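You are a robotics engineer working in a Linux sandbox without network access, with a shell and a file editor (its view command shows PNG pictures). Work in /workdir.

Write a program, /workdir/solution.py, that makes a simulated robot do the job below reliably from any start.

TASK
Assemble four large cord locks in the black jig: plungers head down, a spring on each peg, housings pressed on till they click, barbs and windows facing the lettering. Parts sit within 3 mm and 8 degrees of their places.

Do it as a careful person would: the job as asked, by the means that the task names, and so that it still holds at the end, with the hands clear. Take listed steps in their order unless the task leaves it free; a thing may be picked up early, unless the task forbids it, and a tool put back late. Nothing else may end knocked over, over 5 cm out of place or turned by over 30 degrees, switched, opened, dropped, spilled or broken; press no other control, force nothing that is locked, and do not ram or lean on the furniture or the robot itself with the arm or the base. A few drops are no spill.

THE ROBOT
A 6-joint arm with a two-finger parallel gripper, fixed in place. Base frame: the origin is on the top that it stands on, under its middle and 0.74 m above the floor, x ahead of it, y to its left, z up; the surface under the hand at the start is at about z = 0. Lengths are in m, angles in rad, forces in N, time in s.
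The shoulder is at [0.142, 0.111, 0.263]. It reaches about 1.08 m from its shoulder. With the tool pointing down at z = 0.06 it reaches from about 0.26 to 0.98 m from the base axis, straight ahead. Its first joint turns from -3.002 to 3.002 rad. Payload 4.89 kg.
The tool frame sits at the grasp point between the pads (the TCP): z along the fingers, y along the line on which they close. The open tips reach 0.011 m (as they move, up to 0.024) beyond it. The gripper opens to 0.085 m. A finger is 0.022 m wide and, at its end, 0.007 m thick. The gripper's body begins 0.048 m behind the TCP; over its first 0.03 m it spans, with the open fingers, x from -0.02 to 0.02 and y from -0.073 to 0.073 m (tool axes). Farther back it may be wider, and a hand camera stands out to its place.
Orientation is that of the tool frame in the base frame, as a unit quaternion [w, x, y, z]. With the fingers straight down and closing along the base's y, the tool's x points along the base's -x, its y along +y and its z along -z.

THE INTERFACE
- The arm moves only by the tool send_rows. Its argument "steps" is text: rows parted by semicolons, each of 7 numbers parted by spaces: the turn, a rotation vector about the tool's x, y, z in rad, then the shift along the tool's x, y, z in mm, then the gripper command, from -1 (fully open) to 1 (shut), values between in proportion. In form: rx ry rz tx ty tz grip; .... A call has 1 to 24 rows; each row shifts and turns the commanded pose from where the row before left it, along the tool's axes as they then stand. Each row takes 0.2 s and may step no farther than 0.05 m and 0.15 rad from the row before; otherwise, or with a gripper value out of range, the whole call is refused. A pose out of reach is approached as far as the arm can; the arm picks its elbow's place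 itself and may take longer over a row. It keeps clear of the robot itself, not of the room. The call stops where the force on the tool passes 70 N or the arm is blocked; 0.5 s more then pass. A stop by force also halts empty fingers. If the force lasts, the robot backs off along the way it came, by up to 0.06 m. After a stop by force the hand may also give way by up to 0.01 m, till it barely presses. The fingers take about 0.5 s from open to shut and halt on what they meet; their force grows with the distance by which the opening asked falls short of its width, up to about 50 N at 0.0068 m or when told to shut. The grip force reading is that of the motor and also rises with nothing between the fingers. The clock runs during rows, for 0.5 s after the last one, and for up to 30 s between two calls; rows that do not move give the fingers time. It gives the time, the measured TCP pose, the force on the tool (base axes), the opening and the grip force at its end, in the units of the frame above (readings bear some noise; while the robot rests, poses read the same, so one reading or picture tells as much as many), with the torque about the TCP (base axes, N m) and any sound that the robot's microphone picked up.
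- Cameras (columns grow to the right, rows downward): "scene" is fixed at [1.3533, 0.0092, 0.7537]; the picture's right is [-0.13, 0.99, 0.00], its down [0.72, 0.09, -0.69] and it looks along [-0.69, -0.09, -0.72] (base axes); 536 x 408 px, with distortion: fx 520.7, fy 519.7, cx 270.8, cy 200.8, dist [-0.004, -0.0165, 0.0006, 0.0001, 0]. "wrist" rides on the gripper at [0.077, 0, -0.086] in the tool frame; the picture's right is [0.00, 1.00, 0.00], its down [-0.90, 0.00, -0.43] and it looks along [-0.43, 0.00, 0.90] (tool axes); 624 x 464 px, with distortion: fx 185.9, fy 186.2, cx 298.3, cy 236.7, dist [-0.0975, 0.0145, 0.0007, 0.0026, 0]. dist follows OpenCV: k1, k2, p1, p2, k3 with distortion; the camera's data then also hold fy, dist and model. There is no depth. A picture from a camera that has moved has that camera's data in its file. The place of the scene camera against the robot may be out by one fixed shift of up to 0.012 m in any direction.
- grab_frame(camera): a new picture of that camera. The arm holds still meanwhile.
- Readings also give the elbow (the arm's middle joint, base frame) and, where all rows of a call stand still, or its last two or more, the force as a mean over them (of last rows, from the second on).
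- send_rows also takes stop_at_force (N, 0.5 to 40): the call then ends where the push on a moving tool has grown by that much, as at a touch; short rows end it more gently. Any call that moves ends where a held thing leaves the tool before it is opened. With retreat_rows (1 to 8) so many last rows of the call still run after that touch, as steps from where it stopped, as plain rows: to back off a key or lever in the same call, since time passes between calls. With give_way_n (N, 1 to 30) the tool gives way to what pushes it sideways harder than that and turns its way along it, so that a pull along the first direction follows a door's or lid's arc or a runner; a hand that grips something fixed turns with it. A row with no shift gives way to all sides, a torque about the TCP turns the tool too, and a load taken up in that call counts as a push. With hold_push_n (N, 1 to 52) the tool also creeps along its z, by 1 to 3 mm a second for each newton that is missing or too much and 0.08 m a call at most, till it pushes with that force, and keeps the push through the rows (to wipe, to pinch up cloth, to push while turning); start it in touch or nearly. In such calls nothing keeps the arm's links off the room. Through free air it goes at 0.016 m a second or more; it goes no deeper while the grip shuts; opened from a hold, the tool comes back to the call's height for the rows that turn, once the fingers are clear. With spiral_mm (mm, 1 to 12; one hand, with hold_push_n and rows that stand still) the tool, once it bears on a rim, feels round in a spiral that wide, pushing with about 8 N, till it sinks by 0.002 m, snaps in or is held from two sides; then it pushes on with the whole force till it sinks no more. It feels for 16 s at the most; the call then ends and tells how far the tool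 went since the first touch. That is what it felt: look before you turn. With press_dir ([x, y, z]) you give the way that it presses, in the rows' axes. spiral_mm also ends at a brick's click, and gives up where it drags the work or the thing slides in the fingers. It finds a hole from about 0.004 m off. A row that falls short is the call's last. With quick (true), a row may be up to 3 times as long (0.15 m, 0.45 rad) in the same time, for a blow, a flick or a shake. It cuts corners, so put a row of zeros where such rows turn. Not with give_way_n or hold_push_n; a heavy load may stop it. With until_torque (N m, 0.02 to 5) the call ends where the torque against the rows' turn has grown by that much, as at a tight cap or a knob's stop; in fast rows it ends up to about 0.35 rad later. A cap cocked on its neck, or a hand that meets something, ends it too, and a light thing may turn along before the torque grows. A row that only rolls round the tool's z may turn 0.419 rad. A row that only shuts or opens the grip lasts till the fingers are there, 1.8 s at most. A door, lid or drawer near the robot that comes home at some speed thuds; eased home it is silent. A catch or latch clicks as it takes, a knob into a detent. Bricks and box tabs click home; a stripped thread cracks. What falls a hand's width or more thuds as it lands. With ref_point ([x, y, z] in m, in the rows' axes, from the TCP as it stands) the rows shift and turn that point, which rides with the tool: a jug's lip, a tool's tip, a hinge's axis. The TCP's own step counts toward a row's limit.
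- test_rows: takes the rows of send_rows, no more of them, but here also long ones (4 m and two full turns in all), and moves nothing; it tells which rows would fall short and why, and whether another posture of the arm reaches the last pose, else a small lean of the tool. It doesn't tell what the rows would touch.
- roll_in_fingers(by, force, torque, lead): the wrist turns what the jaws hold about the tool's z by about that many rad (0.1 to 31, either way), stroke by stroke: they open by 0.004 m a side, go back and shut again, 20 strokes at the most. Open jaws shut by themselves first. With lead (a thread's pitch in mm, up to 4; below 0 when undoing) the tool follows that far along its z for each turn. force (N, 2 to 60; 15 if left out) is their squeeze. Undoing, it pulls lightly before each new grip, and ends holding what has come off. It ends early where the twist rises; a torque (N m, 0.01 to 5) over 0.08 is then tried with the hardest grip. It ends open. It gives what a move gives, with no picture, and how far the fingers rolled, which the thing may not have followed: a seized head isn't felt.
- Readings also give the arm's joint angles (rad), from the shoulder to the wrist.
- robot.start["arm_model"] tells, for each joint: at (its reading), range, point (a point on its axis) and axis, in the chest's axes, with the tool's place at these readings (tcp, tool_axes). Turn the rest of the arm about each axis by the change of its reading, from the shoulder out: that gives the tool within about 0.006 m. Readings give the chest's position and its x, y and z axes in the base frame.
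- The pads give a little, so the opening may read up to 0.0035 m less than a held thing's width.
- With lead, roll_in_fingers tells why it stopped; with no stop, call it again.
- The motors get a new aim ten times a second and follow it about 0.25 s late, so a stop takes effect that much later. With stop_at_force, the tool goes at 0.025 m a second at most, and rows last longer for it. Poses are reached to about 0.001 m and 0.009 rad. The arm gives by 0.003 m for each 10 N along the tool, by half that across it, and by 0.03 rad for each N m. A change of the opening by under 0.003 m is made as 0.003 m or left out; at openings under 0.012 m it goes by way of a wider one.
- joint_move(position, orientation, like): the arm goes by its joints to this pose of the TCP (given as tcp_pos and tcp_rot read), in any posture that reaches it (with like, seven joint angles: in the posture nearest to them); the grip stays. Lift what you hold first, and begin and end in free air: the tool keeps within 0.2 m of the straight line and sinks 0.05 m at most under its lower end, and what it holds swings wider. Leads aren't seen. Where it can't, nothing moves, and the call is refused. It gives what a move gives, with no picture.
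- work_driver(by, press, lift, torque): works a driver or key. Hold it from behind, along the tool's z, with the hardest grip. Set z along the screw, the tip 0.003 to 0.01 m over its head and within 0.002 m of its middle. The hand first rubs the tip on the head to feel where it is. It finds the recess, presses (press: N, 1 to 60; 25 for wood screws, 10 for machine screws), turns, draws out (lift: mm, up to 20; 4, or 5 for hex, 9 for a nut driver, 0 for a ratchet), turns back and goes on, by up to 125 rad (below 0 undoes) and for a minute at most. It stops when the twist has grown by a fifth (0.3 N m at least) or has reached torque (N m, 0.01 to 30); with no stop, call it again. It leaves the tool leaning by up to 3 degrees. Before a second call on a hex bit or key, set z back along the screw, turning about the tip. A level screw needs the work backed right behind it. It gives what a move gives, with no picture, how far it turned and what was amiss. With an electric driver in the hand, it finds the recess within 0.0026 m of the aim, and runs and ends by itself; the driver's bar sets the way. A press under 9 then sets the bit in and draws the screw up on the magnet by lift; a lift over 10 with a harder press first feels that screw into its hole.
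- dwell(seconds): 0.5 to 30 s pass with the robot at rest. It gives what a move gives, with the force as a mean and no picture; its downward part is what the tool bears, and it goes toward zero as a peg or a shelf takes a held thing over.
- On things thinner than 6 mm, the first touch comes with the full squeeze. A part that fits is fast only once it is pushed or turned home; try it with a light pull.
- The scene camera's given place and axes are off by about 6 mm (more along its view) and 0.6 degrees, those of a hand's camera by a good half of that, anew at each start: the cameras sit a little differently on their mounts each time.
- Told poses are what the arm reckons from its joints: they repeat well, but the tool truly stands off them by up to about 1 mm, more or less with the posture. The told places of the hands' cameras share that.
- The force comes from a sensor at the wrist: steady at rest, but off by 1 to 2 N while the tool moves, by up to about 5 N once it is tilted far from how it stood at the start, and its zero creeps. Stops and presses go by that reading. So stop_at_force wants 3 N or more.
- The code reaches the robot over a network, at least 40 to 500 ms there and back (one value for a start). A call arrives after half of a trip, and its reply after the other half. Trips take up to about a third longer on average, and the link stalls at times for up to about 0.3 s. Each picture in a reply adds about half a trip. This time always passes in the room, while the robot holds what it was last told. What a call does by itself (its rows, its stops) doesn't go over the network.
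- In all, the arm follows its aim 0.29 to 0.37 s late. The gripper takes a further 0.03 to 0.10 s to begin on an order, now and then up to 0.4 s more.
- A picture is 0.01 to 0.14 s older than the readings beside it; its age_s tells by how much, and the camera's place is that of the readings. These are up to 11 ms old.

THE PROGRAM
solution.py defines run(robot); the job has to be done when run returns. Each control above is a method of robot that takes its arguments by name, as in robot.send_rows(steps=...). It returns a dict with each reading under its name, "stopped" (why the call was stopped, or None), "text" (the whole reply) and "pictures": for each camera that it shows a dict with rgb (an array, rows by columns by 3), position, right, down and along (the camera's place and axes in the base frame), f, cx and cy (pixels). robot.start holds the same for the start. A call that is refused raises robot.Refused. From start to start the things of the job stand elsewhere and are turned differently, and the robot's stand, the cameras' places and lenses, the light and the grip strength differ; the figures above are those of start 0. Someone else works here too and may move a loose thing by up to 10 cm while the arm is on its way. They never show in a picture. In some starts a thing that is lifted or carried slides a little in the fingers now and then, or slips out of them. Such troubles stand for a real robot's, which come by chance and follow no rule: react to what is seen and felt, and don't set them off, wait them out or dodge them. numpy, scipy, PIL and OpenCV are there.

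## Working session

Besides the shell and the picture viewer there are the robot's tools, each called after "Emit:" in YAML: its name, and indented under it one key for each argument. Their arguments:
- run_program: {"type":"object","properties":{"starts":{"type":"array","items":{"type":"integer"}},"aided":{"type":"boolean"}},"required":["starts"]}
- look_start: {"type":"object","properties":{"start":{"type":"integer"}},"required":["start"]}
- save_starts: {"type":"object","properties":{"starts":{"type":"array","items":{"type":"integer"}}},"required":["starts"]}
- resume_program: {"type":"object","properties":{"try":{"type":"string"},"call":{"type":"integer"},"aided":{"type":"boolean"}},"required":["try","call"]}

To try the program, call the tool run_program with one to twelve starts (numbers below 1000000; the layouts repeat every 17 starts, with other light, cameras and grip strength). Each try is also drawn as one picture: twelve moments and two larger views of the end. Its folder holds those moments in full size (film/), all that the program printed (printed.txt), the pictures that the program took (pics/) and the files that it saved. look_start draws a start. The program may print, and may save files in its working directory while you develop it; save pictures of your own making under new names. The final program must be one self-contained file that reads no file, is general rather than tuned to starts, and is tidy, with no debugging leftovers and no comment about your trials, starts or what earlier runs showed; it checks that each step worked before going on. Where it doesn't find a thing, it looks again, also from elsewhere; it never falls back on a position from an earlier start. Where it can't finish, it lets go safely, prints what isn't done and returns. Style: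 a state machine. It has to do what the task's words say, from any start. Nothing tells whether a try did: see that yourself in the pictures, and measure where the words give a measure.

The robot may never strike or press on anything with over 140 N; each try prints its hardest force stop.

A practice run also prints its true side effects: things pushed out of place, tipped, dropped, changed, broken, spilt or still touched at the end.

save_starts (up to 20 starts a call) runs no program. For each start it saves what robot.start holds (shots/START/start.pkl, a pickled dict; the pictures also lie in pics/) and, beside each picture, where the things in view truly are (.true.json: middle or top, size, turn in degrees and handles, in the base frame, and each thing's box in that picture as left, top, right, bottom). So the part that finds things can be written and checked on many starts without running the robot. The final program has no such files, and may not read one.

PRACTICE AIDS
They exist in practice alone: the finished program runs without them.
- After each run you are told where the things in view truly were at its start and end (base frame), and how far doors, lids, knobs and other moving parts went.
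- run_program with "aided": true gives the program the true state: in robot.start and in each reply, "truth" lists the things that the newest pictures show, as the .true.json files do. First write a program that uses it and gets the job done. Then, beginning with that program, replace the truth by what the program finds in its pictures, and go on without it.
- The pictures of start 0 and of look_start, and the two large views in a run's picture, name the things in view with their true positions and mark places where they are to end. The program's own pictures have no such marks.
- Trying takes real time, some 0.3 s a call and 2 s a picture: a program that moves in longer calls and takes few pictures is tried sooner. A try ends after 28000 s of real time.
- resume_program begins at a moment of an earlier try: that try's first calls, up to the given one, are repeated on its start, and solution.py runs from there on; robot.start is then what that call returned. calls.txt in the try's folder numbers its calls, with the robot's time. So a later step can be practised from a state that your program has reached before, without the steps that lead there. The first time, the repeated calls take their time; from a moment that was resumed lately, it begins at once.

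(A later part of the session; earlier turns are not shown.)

```bash
cd /workdir && cat src/f_scene.py src/f_springs.py
```

```text
# ---------------------------------------------------------------- finding things on the table

def mosaic(views, channel, points, boxes=()):
    """The least and the mean value that the views have for these points; nan where none sees them."""
    values = np.array([np.full(points.shape[:-1], np.nan)] + [view.look_up(channel, points, boxes) for view in views])
    count = np.isfinite(values).sum(0)
    return np.fmin.reduce(values), np.nansum(values, 0) / np.where(count, count, np.nan)


def find_bars(block, plan, views, yaws, count=1):
    """The places on the plan that a long block's colour fills best, each with how well."""
    image = ramp(np.nan_to_num(mosaic(views, block.channel, plan.at(block.size[2] - 2 * MM))[1]), *block.tone)
    if block.channel == "wood":
        image *= ramp(np.nan_to_num(mosaic(views, "white", plan.at(block.size[2]))[1]), 0.5, 0.3)
        image *= ramp(np.nan_to_num(mosaic(views, "wood", plan.at(block.size[2]))[1]), 1.2, 0.9)
    length, width = block.size[:2]
    scores = []
    for yaw in yaws:
        inner = plan.bar_mean(image, yaw, length, width)
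        sides = (plan.bar_mean(image, yaw, length, width + 0.024) * (width + 0.024) - inner * width) / 0.024
        ends = (plan.bar_mean(image, yaw, length + 0.06, width) * (length + 0.06) - inner * length) / 0.06
        scores.append(inner - 0.7 * sides - 0.3 * ends)
    best, which = np.max(scores, 0), np.argmax(scores, 0)
    found = []
    for _ in range(count):
        cell = np.unravel_index(best.argmax(), best.shape)
        pose = on_table(*plan.points[cell][:2], yaws[which[cell]])
        found.append((best[cell], pose))
        best[Box(pose, (-length, -width, -1), (length, width, 1)).distance(plan.points) < 0] = 0
    return found


def fit_block(block, pose, views, boxes=()):
    return fit_pose(block, pose, views, spread_of(10, 0.1, 0.05, 5), (6, 4, 3, 2, 1.5, 1.5), boxes)


def measure_wooden_rack(pose, views, boxes):
    """The two wooden racks differ in length."""
    pose = fit_block(PLUNGER_RACK, pose, views, boxes).pose
    strips = lattice((-0.14, -0.01, 0.011), (0.14, 0.01, 0.011), 1 * MM)[:, [0, -1], 0]
    wood = np.nan_to_num(mosaic(views, "wood", carry(pose, strips))[1]).max(1)
    runs, _ = ndimage.label(ndimage.median_filter(wood, 9) > 0.55 * np.median(wood[60:-60]))
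    along = strips[runs == np.bincount(runs[60:-60]).argmax(), 0, 0]
    block = HOUSING_RACK if np.ptp(along) > 0.197 else PLUNGER_RACK
    return fit_block(block, pose @ shift(along.mean()), views, boxes)


def find_racks(plan, views, boxes):
    yaws = np.arange(0, 180, 3) * DEG
    red = [fit_block(SPRING_RACK, pose, views, boxes) for score, pose in find_bars(SPRING_RACK, plan, views, yaws) if score > 0.4]
    return red + [measure_wooden_rack(pose, views, boxes)
                  for score, pose in find_bars(PLUNGER_RACK, plan, views, yaws, count=2) if score > 0.2]


def covered_table(plan, views):
    """The cells where no view shows bare table."""
    foreign = np.nan_to_num(mosaic(views, "foreign", plan.at(0))[0], nan=2.0)
    return cv2.medianBlur(foreign.astype(np.float32), 3) > 0.9


def broad(mask, plan, radius):
    """Those patches of a mask that a disc fits into, small gaps aside."""
    mask = cv2.morphologyEx(mask.astype(np.uint8), cv2.MORPH_CLOSE, disc(4 * MM / plan.pitch))
    return cv2.morphologyEx(mask, cv2.MORPH_OPEN, disc(radius / plan.pitch)) > 0


def find_leaflet(plan, views, near):
    """Boxes for the leaning board and the wall behind it; its foot is the edge of a broad pale patch near a point."""
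    pale = broad(np.nan_to_num(mosaic(views, "white", plan.at(0))[0]) > 0.35, plan, 12 * MM)
    feet = []
    for contour in cv2.findContours(pale.astype(np.uint8), cv2.RETR_EXTERNAL, cv2.CHAIN_APPROX_NONE)[0]:
        if cv2.contourArea(contour) * plan.pitch ** 2 > 0.015:
            rim = plan.points[contour[:, 0, 1], contour[:, 0, 0]]
            for yaw in np.arange(0, 360, 1) * DEG:
                pose = on_table(*near[:2], yaw)
                x, y, _ = carry(inverse(pose), rim).T
                foot = np.percentile(x, 5)
                on_foot = np.abs(x - foot) < 4 * MM
                if foot > 0.03 and np.median(x) - foot < 0.25:
                    feet.append((np.sum(on_foot) * np.exp(-foot / 0.2), pose @ shift(np.median(x[on_foot])), y[on_foot]))
    if not feet:
        return []
    _, pose, along = max(feet, key=lambda foot: foot[0])
    spare = 0.015 + max(0.42 - np.ptp(along), 0)
    return [Box(pose @ turn(-EY * 61 * DEG), (0, along.min() - spare, -0.1), (0.31, along.max() + spare, 0)),
            Box(pose, (0.19, -2, -1), (1, 2, 2))]


def find_clutter(plan, views, blocks, walls):
    """Points that fill the space of unknown things, the cells that are bare, and the cells that bulky things take."""
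    covered = covered_table(plan, views)
    unknown = covered & ~np.any([plan.footprint(block.points(), 5 * MM) for block in blocks], 0)
    bulky = broad(unknown, plan, 24 * MM)
    tall = bulky.copy()
    for wall in walls:
        tall &= ~plan.footprint(wall.corners(), 12 * MM)
    rim = tall & plan.grown(~tall, 4 * MM)
    sparse = np.zeros(plan.shape, bool)
    sparse[::4, ::4] = True
    points = [plan.at(0.012)[unknown & ~plan.grown(bulky, 6 * MM)], plan.at(0.085)[tall & sparse]]
    points += [plan.at(height)[rim][::2] for height in np.arange(0.013, 0.086, 0.012)]
    return np.concatenate(points), ~covered, bulky


def lettering_contrast(jig, views):
    """How much more writing the jig's -y side bears than its +y side."""
    texture = []
    for side in (-1, 1):
        face = carry(jig.pose, lattice((-0.06, side * JIG.size[1] / 2, 0.005), (0.06, side * JIG.size[1] / 2, 0.018), 0.7 * MM))
        facing = [view for view in views if side * unit(view.eye - jig.place) @ jig.pose[:3, 1] > 0.4]
        light = [view.look_up("light", face)[:, 0] for view in facing]
        texture.append(max([np.nanmedian(np.nanstd(patch, 0)) for patch in light if np.isfinite(patch).mean() > 0.8], default=0.0))
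    return texture[0] - texture[1]


def slot_offset(jig, views):
    """How far along the jig its dark slots lie from where its outline puts them."""
    shifts = np.arange(-7, 7, 0.1) * MM
    band = lattice((0.6, -2, 0), (2.2, 2, 0), 0.8).reshape(-1, 3) * MM
    contrasts = []
    for view, slot, end in product(views, SLOTS, (-1, 1)):
        edge = np.c_[slot + end * SLOT_LENGTH / 2 + shifts, 0 * shifts, 0 * shifts + JIG.size[2]][:, None]
        outer, inner = (view.look_up("light", carry(jig.pose, edge + band * (side, 1, 1))) for side in (end, -end))
        contrasts.append(np.clip(np.log((outer.mean(1) + 0.02) / (inner.mean(1) + 0.02)), -0.5, 0.5))
    return shifts[np.nansum(contrasts, 0).argmax()]


def orientations(shape):
    """Ways that a part can stand or lie on a level top, and ways that it can lean on something."""
    yaws = np.arange(0, 360, 12) * DEG
    level = [turn(EZ * yaw) for yaw in yaws[:15]] + [turn(EZ * yaw) @ turn(EX * np.pi / 2) for yaw in yaws]
    spins = np.arange(0, 360 if shape is PLUNGER else 180, 22.5) * DEG
    leaning = [turn(EZ * yaw) @ turn(EX * (90 - lean) * DEG) @ turn(EY * spin)
               for lean, count in ((20, 8), (40, 12), (60, 16), (78, 18))
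               for yaw in np.arange(count) * 2 * np.pi / count for spin in spins]
    return np.array(level)[:, :3, :3], np.array(leaning)[:, :3, :3]


class WhitePatch:
    """The space around a white speck, with how white the views see each place in it."""
    PITCH = 1.5 * MM

    def __init__(self, centre, ground, views, boxes, others):
        self.centre, self.ground, self.others = centre, ground, others
        self.views = sorted((view for view in views if np.isfinite(view.look_up("speck", centre[None], boxes)[0])),
                            key=lambda view: np.linalg.norm(view.eye - centre))[:6]
        self.low = np.r_[centre[:2] - 48 * MM, ground - 6 * MM]
        self.grid = lattice(self.low, self.low + np.array([96, 96, 57]) * MM, self.PITCH)
        self.boxes = [box for box in boxes if box.distance(centre) < 0.09]
        least, mean = mosaic(self.views, "speck", self.grid, self.boxes)
        self.white = np.nan_to_num((least + mean) / 2, nan=0.25).astype(np.float32)
        for other in others:
            self.white[other.shape.solid(carry(inverse(other.pose), self.grid))] = 0.25
        self.white[self.grid[..., 2] < ground] = 0.25

    def guesses(self, shape, turns, count):
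        """The poses in which the shape is white inside and not outside, the best few that differ."""
        column = self.white[:, :, 4:].max(2)
        near = np.linalg.norm(self.grid[:, :, 0, :2] - self.centre[:2], axis=-1) < 20 * MM
        cells = thinned(np.argwhere(near & (column > 0.5 * column[near].max())), 200)
        strides = np.array(self.white.strides) // self.white.itemsize
        flat, bases = self.white.ravel(), cells @ strides[:2]
        rated = []
        for axes in turns:
            height = self.ground + shape.resting_height(axes)
            core, shell = (np.rint((points @ axes.T + EZ * (height - self.low[2])) / self.PITCH).astype(int) @ strides
                           for points in (shape.core, shape.shell))
            score = flat[bases[:, None] + core].mean(1) - flat[bases[:, None] + shell].mean(1)
            rated.append((score.max(), frame(axes, np.r_[self.grid[(*cells[score.argmax()], 0)][:2], height])))
        chosen = []
        for _, pose in sorted(rated, key=lambda entry: -entry[0])[:12 * count]:
            if all(np.linalg.norm(gap(pose @ flip, other)[3:]) > 25 * DEG for other in chosen for flip in shape.flips):
                chosen.append(pose)
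        return chosen[:count]

    def overlap(self, thing):
        """How well the part's silhouettes and the white in the pictures cover each other."""
        both = either = 0.0
        to_part = inverse(thing.pose)
        for view in self.views[:4]:
            sight = unit(thing.place - view.eye)
            across = unit(np.cross(sight, EX))
            reach = np.linalg.norm(thing.shape.half) + 6 * MM
            window = lattice((-reach,) * 2, (reach,) * 2, reach / 18).reshape(-1, 2)
            points = thing.place + window[np.hypot(*window.T) < reach] @ [across, np.cross(sight, across)]
            white = view.look_up("speck", points)
            inside = thing.shape.covers(carry(to_part, view.eye), carry(to_part, points))
            usable = np.isfinite(white) & ~view.hidden(points, self.boxes)
            for other in self.others:
                if np.linalg.norm(other.place - thing.place) < 0.06:
                    back = inverse(other.pose)
                    usable &= inside | ~other.shape.covers(carry(back, view.eye), carry(back, points))
            both += (white * inside)[usable].sum()
            either += np.maximum(white, inside)[usable].sum()
        return both / (either + 1)

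    def best_part(self, shapes, leaning):
        """The part and pose that explain the patch best, with a merit between 0 and 1."""
        spread = spread_of(4, 2, 25, 25) if leaning else spread_of(4, 0.5, 1, 15)
        things = [fit_pose(shape, pose, self.views, spread, boxes=self.boxes) for shape in shapes
                  for pose in self.guesses(shape, orientations(shape)[leaning], 6 if leaning else 2)]
        for thing in things:
            thing.merit = np.sqrt(thing.agreement * self.overlap(thing)) - 0.04 * leaning
        return max(things, key=lambda thing: thing.merit)


def find_parts(plan, views, bench, thorough):
    """The white parts that lie loose on the plan. A thorough search also tries leaning poses."""
    boxes, floor = bench.boxes(), np.zeros(plan.shape)
    for block in bench.blocks:
        floor[block.boxes()[0].distance(plan.at(1 * MM)) < 0] = block.shape.size[2]
    for view in views:
        view.mark_specks(bench.jig.boxes())
    white = np.zeros(plan.shape, np.float32)
    for height in np.array([3, 7, 13, 20]) * MM:
        level = np.nan_to_num(mosaic(views, "speck", plan.at(floor[..., None] + height), boxes)[0])
        white = np.maximum(white, level * (bench.bulk_distance(plan.points) > height + 5 * MM))
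    white[np.linalg.norm(plan.points, axis=-1) < 0.29] = 0
    for wall in bench.walls:
        white[wall.distance(plan.points) < 0] = 0
    for thing in bench.fitted:
        white[plan.footprint(thing.points(), 6 * MM)] = 0
    white = cv2.GaussianBlur(white, (0, 0), 3.5 * MM / plan.pitch)
    found = []
    for _ in range(24):
        cell = np.unravel_index(white.argmax(), white.shape)
        if white[cell] < 0.2:
            break
        patches = [WhitePatch(plan.points[cell] + EZ * (ground + 0.012), ground, views, boxes, found + bench.fitted)
                   for ground in {0.0, floor[cell]}]
        white[np.linalg.norm(plan.points - plan.points[cell], axis=-1) < 14 * MM] = 0
        things = [patch.best_part((PLUNGER, HOUSING), False) for patch in patches if patch.views]
        if thorough and all(thing.merit < 0.8 for thing in things):
            things += [patch.best_part((PLUNGER, HOUSING), True) for patch in patches if patch.views]
        thing = max(things, key=lambda thing: thing.merit, default=None)
        if thing and thing.merit > 0.35:
            found.append(thing)
            white[plan.footprint(thing.points(), 9 * MM)] = 0
    return found


class SteelPatch:
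    """What the views show of thin grey things around a point, each on a small screen across its line of sight."""

    def __init__(self, centre, views, boxes):
        self.centre, self.screens = centre, []
        views = sorted((view for view in views if np.isfinite(view.look_up("steel", centre[None], boxes)[0])),
                       key=lambda view: np.linalg.norm(view.eye - centre))
        for view in views[:4]:
            sight = unit(centre - view.eye)
            across = unit(np.cross(sight, EX))
            axes = np.array([across, np.cross(sight, across)])
            pixel = np.linalg.norm(centre - view.eye) / view.focal[0]
            window = lattice((-0.024,) * 2, (0.024,) * 2, max(0.7 * pixel, 0.6 * MM)).reshape(-1, 2)
            steel = view.look_up("steel", centre + window @ axes)
            known = np.isfinite(steel)
            self.screens.append((view.eye, axes, window[known], steel[known], pixel + 0.3 * MM))

    def compare(self, place, axis):
        """For each screen: what it shows, what such a spring would cover, and the distance from its axis."""
        radius, _, half_length = SPRING.half
        for eye, axes, window, steel, blur in self.screens:
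            rays = place + np.outer((-1, 1), half_length * axis) - eye
            a, b = rays @ axes.T * np.linalg.norm(self.centre - eye) / (rays @ unit(self.centre - eye))[:, None]
            reach = max(np.linalg.norm(b - a) / 2 - radius * (1 - abs(axis @ unit(place - eye))), 0.0)
            offset, along = window - (a + b) / 2, unit(b - a)
            distance = np.linalg.norm(offset - np.clip(offset @ along, -reach, reach)[:, None] * along, axis=1)
            yield steel, ramp(radius - distance, -blur, blur), distance

    def merit(self, place, axis):
        shares = [np.minimum(steel, cover)[distance < 8 * MM].sum() / (np.maximum(steel, cover)[distance < 8 * MM].sum() + 1)
                  for steel, cover, distance in self.compare(place, axis)]
        return (np.mean(shares) + min(shares)) / 2

    def refine(self, place, axis, free):
        """Moves the spring onto the pictures; of its three shifts and three turns, only the free ones change."""
        def placed(values):
            step = np.zeros(6)
            step[free] = values - 10
            return place + step[:3] * MM, turn(step[3:] * 0.1)[:3, :3] @ axis

        def residuals(values):
            return np.concatenate([cover - steel for steel, cover, _ in self.compare(*placed(values))])

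        return placed(least_squares(residuals, np.full(len(free), 10.0), method="lm", diff_step=0.005, max_nfev=70).x)

    def level_fit(self, guesses, height, floors):
        """The best of the guesses, refined, and set on a floor if it is near one."""
        place, axis = max(guesses, key=lambda guess: self.merit(*guess))
        turns = [] if axis[2] else [5]
        place, axis = self.refine(place, axis, [0, 1, 2] + turns)
        level = min(np.add(floors, height), key=lambda level: abs(level - place[2]))
        return self.refine(np.r_[place[:2], level], axis, [0, 1] + turns) if abs(level - place[2]) < 3 * MM else (place, axis)

    def best_spring(self, floors):
        """The spring that explains the patch best: standing, lying or, if that is clearly better, leaning."""
        standing = [(self.centre - EZ * drop * MM, EZ) for drop in (0, 3, 6, 9)]
        lying = [(self.centre + axis * slide * MM, axis) for yaw in np.arange(0, 180, 15) * DEG
                 for axis in [turn(EZ * yaw)[:3, 0]] for slide in (-5, 0, 5)]
        fits = [self.level_fit(standing, SPRING.half[2], floors), self.level_fit(lying, SPRING.half[0], floors)]
        rated = [(self.merit(*fit), *fit) for fit in fits]
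        for place, axis in [self.refine(*fit, list(range(6))) for fit in fits]:
            if 0.1 < abs(axis[2]) < 0.96:
                rated.append((self.merit(place, axis) - 0.06, place, axis * np.sign(axis[2])))
        merit, place, axis = max(rated, key=lambda entry: entry[0])
        return Thing(SPRING, on_table(*place[:2], np.arctan2(axis[1], axis[0]), place[2]) @ turn(EY * slant(axis)), merit=merit)


def steel_map(plan, views, bench):
    """For each cell, how much the views agree on something thin and grey above it, and at what height."""
    known = [part for part in bench.loose if part.shape is not SPRING and part.merit > SURE] + bench.fitted
    for view in views:
        view.mark_steel([box for part in known for box in part.boxes()])
    floor, boxes = bench.floor(plan), bench.boxes()
    heights = np.array([floor + height for height in np.array([2, 8, 15]) * MM])
    levels = []
    for height in heights:
        least, mean = np.nan_to_num(mosaic(views, "steel", plan.at(height[..., None]), boxes))
        levels.append(cv2.GaussianBlur(least * 0.7 + mean * 0.3, (0, 0), 1.3 * MM / plan.pitch))
    steel = np.max(levels, 0) * bench.open_table(plan, 0.0)
    return steel, np.take_along_axis(heights, np.argmax(levels, 0)[None], 0)[0]


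def find_springs(plan, views, bench, count):
    """The likeliest springs on the plan, at most so many."""
    steel, heights = steel_map(plan, views, bench)
    found = []
    for _ in range(count):
        cell = np.unravel_index(steel.argmax(), steel.shape)
        if steel[cell] < 0.25:
            break
        steel[np.linalg.norm(plan.points - plan.points[cell], axis=-1) < 11 * MM] = 0
        patch = SteelPatch(plan.points[cell] + EZ * heights[cell], views, bench.boxes())
        if len(patch.screens) > 1:
            found.append(patch.best_spring(bench.floors_near(patch.centre)))
    found.sort(key=lambda spring: -spring.merit)
    return [spring for index, spring in enumerate(found) if spring.merit > 0.25 and spring.place[2] > -2 * MM
            and all(np.linalg.norm(spring.place - other.place) > 8 * MM for other in found[:index])]
```

```bash
cd /workdir && cat src/g_plan.py src/h_look.py
```

```text
# ---------------------------------------------------------------- planning among the things

TRAVEL_HEIGHT = 0.065
STEEPEST_TOOL = 62 * DEG


@dataclass
class Grasp:
    """A way to hold a part: its pose in the tool frame, and from where the hand comes."""
    held: np.ndarray
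    width: float
    away: np.ndarray
    cost: float
    opening: float = 0.0

    def tool(self, part_pose):
        return part_pose @ inverse(self.held)


def grasp_at(part, grip, side, pitch, across, depth):
    """The grip's point lies so far across the pads and so far behind their tips."""
    closing = side * part.pose[:3, :3] @ grip.axis
    down = unit(closing * closing[2] - EZ)
    tool = (frame(np.c_[np.cross(closing, down), closing, down], carry(part.pose, grip.point))
            @ turn(EY * pitch) @ shift(-across, 0, depth - tip_reach(grip.width)))
    margin = min(depth, 11 * MM - abs(across))
    cost = grip.cost + 2.0 * grip.margin / margin + 0.02 * abs(across) / MM + 0.5 * slant(-tool[:3, 2])
    return Grasp(inverse(tool) @ part.pose, grip.width, -down, cost)


def straight_grasps(part):
    """The grasps from straight above by which an upright part goes into the jig."""
    grip = part.shape.grips[0]
    return [grasp_at(part, grip, side, 0.0, 0.0, grip.depths[0]) for side in (1, -1)]


def all_grasps(part):
    grasps = []
    for grip, side in product(part.shape.grips, (1, -1)):
        if abs(part.pose[2, :3] @ grip.axis) > 0.8:
            continue
        for pitch in np.array([0, 12, 25, 35, 45, 55, -12, -25, -35, -45, -55]) * DEG:
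            for across, depth in product(np.array([0, 3, 5, 6.5, 8, 9.2, -3, -5, -6.5, -8, -9.2]) * MM, grip.depths):
                if 11 * MM - abs(across) >= grip.margin:
                    grasp = grasp_at(part, grip, side, pitch, across, depth)
                    if stands_clear(grasp.tool(part.pose), grip.width, 0.35 * MM):
                        grasps.append(grasp)
    return grasps


def stands_clear(tool, opening, height):
    return slant(-tool[:3, 2]) < STEEPEST_TOOL and underside(tool, opening) > height


class Bench:
    """What is known to stand on the table, and the room that it leaves the arm."""

    def __init__(self, linkage):
        self.linkage = linkage
        self.jig = None
        self.racks, self.loose, self.fitted, self.walls = [], [], [], []
        self.clutter = self.spots = np.zeros((0, 3))
        self.bulk_map = None

    def bulk_distance(self, points):
        """How far these points lie from the nearest bulky thing."""
        plan, distances = self.bulk_map
        return sample(distances, plan.cells(points))

    @property
    def blocks(self):
        return [self.jig, *self.racks] if self.jig else []

    def boxes(self):
        return [box for block in self.blocks for box in block.boxes()]

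    def floor(self, plan):
        """The height of the surface in each cell."""
        heights = np.zeros(plan.shape)
        for block in self.blocks:
            heights[block.boxes()[0].distance(plan.at(1 * MM)) < 0] = block.shape.size[2]
        return heights

    def floors_near(self, point):
        """The heights of the surfaces that something near this point may rest on."""
        near = [block for block in self.blocks if block.boxes()[0].distance(np.r_[point[:2], 0.0]) < 6 * MM]
        return [0.0] + [floor for block in near for floor in block.shape.floors]

    def open_table(self, plan, margin):
        """The cells in the arm's range that keep this margin from bulky things."""
        cells = (self.bulk_distance(plan.points) > margin + 5 * MM) & (np.linalg.norm(plan.points, axis=-1) > 0.27)
        return cells & np.all([cells] + [wall.distance(plan.points) > 0 for wall in self.walls], 0)

    def cloud(self, without=()):
        things = [thing for thing in self.blocks + self.loose + self.fitted if thing not in without]
        return np.concatenate([self.clutter, *(thing.points() for thing in things)])

    def room(self, tool, opening, cloud):
        """The hand's least distance from the things, up to 30 mm; below zero where the arm cannot stand so."""
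        if not self.linkage.reaches(tool):
            return -1.0
        boxes, corners = hand_bulk(opening)
        centres, radii = self.linkage.spheres(tool)
        room = min(30 * MM, (centres[:, 2] - radii).min() - 0.035)
        for wall in self.walls:
            room = min(room, wall.distance(carry(tool, corners)).min() - 6 * MM, (wall.distance(centres) - radii).min() - 0.015)
        cloud = cloud[cloud[:, 2] > underside(tool, opening) - room]
        tall = cloud[cloud[:, 2] > 0.06]
        if len(tall):
            room = min(room, (np.linalg.norm(tall - centres[:, None], axis=-1) - radii[:, None]).min() - 0.01)
        local = (cloud - tool[:3, 3]) @ tool[:3, :3]
        local = local[((local > corners.min(0) - room) & (local < corners.max(0) + room)).all(1)]
        return min([room] + [box.distance(local).min() for box in boxes if len(local)])

    def route(self, start, goal, opening, overhang):
        """Waypoints up, across and down, as low as the things on the way allow; None if there is no such way."""
        cloud = self.cloud()
        for level in TRAVEL_HEIGHT + overhang + np.array([0, 0.02, 0.05, 0.09, 0.15, 0.24]):
            ends = [raised(pose, max(0.0, level - underside(pose, opening))) for pose in (start, goal)]
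            if all(underside(pose, opening) > TRAVEL_HEIGHT + overhang - 5 * MM and self.room(pose, opening, cloud) > 8 * MM
                   for pose in self.linkage.path(*ends)):
                return [*ends, goal]
        return None

    def viewpoint(self, target, eye, yaw, lowest):
        """A tool pose that shows the target from as near to the eye as can be, the camera turned towards yaw."""
        cloud, sight = self.cloud(), eye - target
        steps = lattice((-0.6,) * 3, (0.6,) * 3, 0.15).reshape(-1, 3)
        along = steps @ unit(sight)
        strays = np.hypot(np.linalg.norm(steps - np.outer(along, unit(sight)), axis=1), np.where(along > 0, 0.5, 2) * along)
        stances = list(product(np.arange(-150, 181, 30) * DEG, np.array([0, 12, 25, 38, -12, -25, -38]) * DEG))
        axes = np.array([(tool_pose((0, 0, 0), yaw + swing, tilt) @ CAMERA_IN_TOOL)[:3, :3] for swing, tilt in stances])
        eyes = eye + steps * np.linalg.norm(sight)
        x, y, z = np.einsum("ei,sij->jes", target - eyes, axes)
        shown = (np.abs(x) < 1.05 * z) & (y > -0.8 * z) & (y < 0.02 * z)
        costs = strays[:, None] + [0.06 * abs(swing) + 0.12 * abs(tilt) for swing, tilt in stances]
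        for e, s in np.argwhere(shown)[np.argsort(costs[shown])]:
            tool = frame(axes[s], eyes[e]) @ inverse(CAMERA_IN_TOOL)
            if (underside(tool, FULL_OPENING) > lowest and self.linkage.reaches(raised(tool, 0.06))
                    and self.room(tool, FULL_OPENING, cloud) > 14 * MM):
                return tool
        return None

    def approach_room(self, part, grasp, cloud):
        """Picks the opening for a grasp, and gives the room that the hand has on its way in."""
        tool = grasp.tool(part.pose)
        if not self.linkage.reaches(raised(tool, 0.08)):
            return -1.0
        rooms = {}
        closed = self.room(tool, grasp.width, cloud)
        if self.room(tool, grasp.width, part.points()) < -0.8 * MM:
            return -1.0
        for opening in grasp.width + np.array([12, 8, 5.5]) * MM:
            if closed > -3 * MM and underside(tool, opening) > 0.3 * MM:
                poses = [nudge(tool, np.r_[grasp.away * back, 0, 0, 0]) for back in (0, 0.012, 0.035)]
                rooms[opening] = min(closed, *(self.room(pose, opening, cloud) for pose in poses),
                                     1 * MM + self.room(tool, opening, part.points()))
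        grasp.opening = max(rooms, key=rooms.get, default=0.0)
        return rooms.get(grasp.opening, -1.0)

    def best_transfer(self, part, options, destination, least_room):
        """Of the options (cost, grasp, way to rest), the cheapest for which there is room at both ends."""
        cloud = self.cloud(without=[part])
        cloud = cloud[np.linalg.norm(cloud[:, :2] - part.place[:2], axis=1) < 0.3]
        best, least, refused = None, np.inf, 0
        for cost, grasp, rest in sorted(options, key=lambda option: option[0])[:1200]:
            if cost >= least or refused > 12:
                break
            room = self.approach_room(part, grasp, cloud)
            cost += 0.5 * max(0.0, 4 - room / MM)
            if room > least_room and cost < least:
                target = destination(grasp, rest)
                if target is None:
                    refused += 1
                else:
                    best, least = (grasp, target), cost
        return best

    def free_place(self, part, grasp, rest):
        """Where the held part can be set down in this attitude, with space all around it."""
        cloud = self.cloud(without=[part])
        distances = cKDTree(cloud[:, :2]).query(self.spots[:, :2])[0]
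        costs = (np.linalg.norm(self.spots - part.place, axis=1) + 0.5 * np.linalg.norm(self.spots - self.jig.place, axis=1)
                 + 8 * np.maximum(0.07 - distances, 0))
        roll = self.linkage.roll(grasp.tool(part.pose))
        for spot in self.spots[np.argsort(costs)[:25]]:
            targets = [on_table(*spot[:2], yaw) @ rest for yaw in np.arange(0, 360, 20) * DEG]
            for target in sorted(targets, key=lambda pose: abs(self.linkage.roll(grasp.tool(pose)) - roll / 2)):
                tool = grasp.tool(target)
                if all(self.room(raised(tool, height), grasp.opening, cloud) > 10 * MM for height in (0, 0.04, 0.09)):
                    return target
        return None

    def plan_set_down(self, part, rests, least_room):
        """A grasp and a free place that bring the part into one of these attitudes."""
        options = []
        for grasp, rest in product(all_grasps(part), rests):
            tool = grasp.tool(rest)
            if stands_clear(tool, grasp.width, -1.3 * MM) and stands_clear(tool, grasp.width + 12 * MM, -1.3 * MM):
                drop = max(0.0, 0.5 - underside(tool, grasp.width) / MM)
                options.append((grasp.cost + 0.25 * drop + 0.5 * slant(-tool[:3, 2]), grasp, rest))
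        return self.best_transfer(part, options, lambda grasp, rest: self.free_place(part, grasp, rest), least_room)

    def plan_fitting(self, part, grasps, seats):
        """A grasp by which the part can be brought to one of these poses in the jig."""
        cloud = self.cloud(without=[part])

        def seat_with_room(grasp, seat):
            tool = grasp.tool(seat)
            roomy = all(self.room(raised(tool, height), opening, cloud) > 0.4 * MM
                        for height, opening in ((0, grasp.width), (0, grasp.opening), (0.05, grasp.opening)))
            return seat if roomy else None

        options = [(grasp.cost + cost + 0.5 * slant(-grasp.tool(seat)[:3, 2]) + 0.02 * abs(self.linkage.roll(grasp.tool(seat))),
                    grasp, seat)
                   for grasp, (cost, seat) in product(grasps, seats) if slant(-grasp.tool(seat)[:3, 2]) < STEEPEST_TOOL]
        return self.best_transfer(part, options, seat_with_room, 1.5 * MM)


# ---------------------------------------------------------------- going about and looking

class Setback(Exception):
    """A step did not work as planned."""


class Scout:
    """Takes the hand across the table and keeps the bench up to date with what its camera shows."""

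    def __init__(self, robot):
        self.arm = Arm(robot)
        self.bench = Bench(self.arm.linkage)
        self.mount = Mount()
        self.area = np.eye(4)
        self.lowest = 0.13

    def travel(self, goal, overhang=0.0):
        arm, opening = self.arm, max(self.arm.opening, round(self.arm.width, 3))
        stops = self.bench.route(arm.aim, goal, opening, overhang)
        if stops is None:
            middle = tool_pose(carry(self.area, (-0.08, 0, 0.2)), heading(self.area))
            legs = [self.bench.route(*leg, opening, overhang) for leg in ((arm.aim, middle), (middle, goal))]
            if any(leg is None for leg in legs):
                raise Setback("no free way")
            stops = legs[0] + legs[1]
        if not arm.move(*stops, rest=2):
            raise Setback("stopped on the way")

    def snap(self):
        return View(self.arm.picture(), self.mount, self.arm.width)

    def look(self, target, sight, yaw):
        """A list with the view of the target from the end of the sight vector; empty if the camera cannot get there."""
        tool = self.bench.viewpoint(target, target + sight, yaw, self.lowest)
        if tool is None:
            return []
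        if self.arm.opening != FULL_OPENING:
            self.arm.set_opening(FULL_OPENING)
        self.travel(tool)
        return [self.snap()]

    def look_in_area(self, target, sight, yaw):
        return self.look(carry(self.area, target), self.area[:3, :3] @ sight, heading(self.area) + yaw * DEG)

    def handy_yaw(self, pose):
        """That direction along a thing in which the wrist is least wound up."""
        yaws = heading(pose), heading(pose) + np.pi
        return min(yaws, key=lambda yaw: abs(self.arm.linkage.roll(tool_pose(pose[:3, 3], yaw))))

    def spot_jig(self, guess):
        """Looks down on a guess from high up. True if the jig is there; the leaflet is then known as well."""
        self.area = on_table(*guess[:2, 3], self.handy_yaw(guess))
        self.lowest = 0.29
        views = [view for x in (-0.16, -0.02) for view in self.look_in_area((x + 0.1, 0, 0), (-0.1, 0, 0.40), 0)]
        yaws = heading(self.area) + np.arange(-12, 13, 2) * DEG
        score, pose = find_bars(JIG, Plan(self.area, (-0.2, -0.1), (0.2, 0.1), 2 * MM), views, yaws)[0]
        if score < 0.5:
            return False
        self.area = pose
        self.bench.jig = Thing(JIG, pose)
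        self.bench.walls = find_leaflet(Plan(pose, (-0.5, -0.4), (0.5, 0.4), 3 * MM), views, pose[:3, 3])
        return True

    def overview(self, wide):
        """Views that cover the table around the jig."""
        self.lowest, views = 0.125, []
        stations = (-0.38, -0.2, 0.0, 0.2, 0.38) if wide else (-0.29, -0.1, 0.09, 0.28)
        rows = (-0.27, -0.08, 0.08, 0.27) if wide else (-0.17, 0.0, 0.17)
        for index, x in enumerate(stations):
            for y in rows[::(-1) ** index]:
                if all(wall.distance(carry(self.area, (0, y, 0))) > 0.05 and wall.distance(carry(self.area, (0, y, 0.24))) > 0.13
                       for wall in self.bench.walls):
                    views += self.look_in_area((x, y, 0), (0, 0, 0.235), 0 if x < 0.15 else 150)
        return views

    def map_obstacles(self, views):
        """Finds the racks, the clutter and the free spots; from then on the hand may come low."""
        bench, plan = self.bench, Plan(self.area, (-0.48, -0.39), (0.48, 0.39), 3 * MM)
        bench.racks = find_racks(plan, views, bench.jig.boxes())
        bench.clutter, bare, bulky = find_clutter(plan, views, bench.blocks, bench.walls)
        bench.bulk_map = plan, (ndimage.distance_transform_edt(~bulky) * plan.pitch).astype(np.float32)
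        spots = plan.points[::7, ::7][~plan.grown(~bare, 0.035)[::7, ::7]]
        spots = spots[bench.bulk_distance(spots) > 0.08]
        bench.spots = spots[[bench.linkage.spare_reach(tool_pose(spot + EZ * 0.1, 0)) > 0.05 for spot in spots]]
        self.lowest = 0.034

    def map_table(self, views):
        self.map_obstacles(views)
        self.bench.loose = []
        self.note_parts(find_parts(self.bench.bulk_map[0], views, self.bench, thorough=False) + self.bench.fitted)

    def note_parts(self, parts):
        """Adds parts to the bench; what was taken for clutter at their places is explained by them."""
        bench = self.bench
        for part in parts:
            apart = cKDTree(part.points()[:, :2]).query(bench.clutter[:, :2], distance_upper_bound=0.02)[0] > 9 * MM
            bench.clutter = bench.clutter[apart | (bench.clutter[:, 2] > 0.0125)]
        bench.loose += [part for part in parts if part not in bench.fitted]

    def calibrate_on(self, views, reaches):
        """Fits the camera's place, together with the jig and the parts that rest level on the table."""
        bench = self.bench
        parts = [part for part in bench.loose if part.merit > 0.62 and part.place[2] < 0.016]
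        rests = [min(part.shape.upright() + part.shape.flat(), key=lambda rest: np.linalg.norm(rest[2, :3] - part.pose[2, :3]))
                 for part in parts]
        things = [[JIG, on_table(*bench.jig.place[:2], heading(bench.jig.pose)), spread_of(10, 0.2, 0.05, 5)]]
        things += [[part.shape, on_table(*part.place[:2], heading(part.pose)) @ rest, spread_of(3, 0.2, 1, 5)]
                   for part, rest in zip(parts, rests)]
        calibrate(self.mount, things, views, reaches)
        for thing, (_, pose, _) in zip([bench.jig, *parts], things):
            thing.pose = pose
        bench.jig.pose = on_table(*bench.jig.place[:2], heading(bench.jig.pose))

    def jig_views(self):
        """Close views of the jig from all around."""
        stances = [((0.06, 0, 0.02), (0.03, 0, 0.12), 150), ((0, 0, 0.02), (0, 0, 0.14), 90), ((0, 0, 0.012), (0, -0.09, 0.11), 90),
                   ((0.05, 0, 0.02), (-0.04, 0, 0.12), 0), ((-0.06, 0, 0.02), (-0.03, 0, 0.12), 0),
                   ((0, 0, 0.012), (0, 0.09, 0.11), -90), ((0, 0, 0.02), (0, 0, 0.14), -90)]
        return [view for stance in stances for view in self.look_in_area(*stance)]

    def views_around(self, pose, leans, distance=0.105):
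        """Views of a place from directions that lean so many degrees along and across the thing there."""
        yaw = self.handy_yaw(pose)
        sights = [turn(EZ * yaw)[:3, :3] @ (np.tan(along * DEG), np.tan(across * DEG), 1) for along, across in leans]
        return [view for sight in sights for view in self.look(pose[:3, 3], sight * distance, yaw)]

    def rescan(self, centre, views):
        """Finds the parts around a place anew."""
        bench = self.bench
        found = find_parts(Plan(on_table(*centre[:2], 0), (-0.075, -0.075), (0.075, 0.075), 2 * MM), views, bench, thorough=True)
        found = [part for part in found if np.linalg.norm((part.place - centre)[:2]) < 0.055]
        bench.loose = [part for part in bench.loose if part.shape is SPRING or np.linalg.norm((part.place - centre)[:2]) > 0.045
                       and all(np.linalg.norm(part.place - other.place) > 0.012 for other in found)]
        self.note_parts(found)
        return found

    def inspect(self, part):
        """Looks closely where a plunger or housing was seen. Gives it as it is now, with its sides told apart."""
        views, shape = [], part.shape
        for leans in shape.looks:
            views += self.views_around(part.pose, leans)
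            found = [other for other in self.rescan(part.place, views) if other.shape is shape and other.merit > 0.55]
            if not found:
                raise Setback(f"no {shape.name} where one was seen")
            part = min(found, key=lambda other: np.linalg.norm(other.place - part.place))
            if read_marks(part, views, self.bench.boxes()) > 1.2 or shape is PLUNGER and not is_upright(part):
                break
        return part

    def inspect_spring(self, spring):
        """Measures the rack again, and with it the pin that the spring stands on."""
        bench = self.bench
        rack = next(rack for rack in bench.racks if rack.shape is SPRING_RACK)
        views = self.views_around(spring.pose @ turn(EZ * np.pi / 2), [(0, -25), (0, 0), (0, 25)], distance=0.12)
        seen = fit_block(SPRING_RACK, rack.pose, views)
        if seen.agreement < 0.35 or np.linalg.norm(seen.place - rack.place) > 6 * MM:
            raise Setback("the spring rack is not where it was")
        for other in bench.loose:
            if other.shape is SPRING:
                other.pose = on_table(*seen.place[:2], heading(seen.pose)) @ inverse(rack.pose) @ other.pose
        rack.pose = on_table(*seen.place[:2], heading(seen.pose))
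        return spring


def is_upright(part):
    return slant(part.pose[:3, 2]) < 6 * DEG
```

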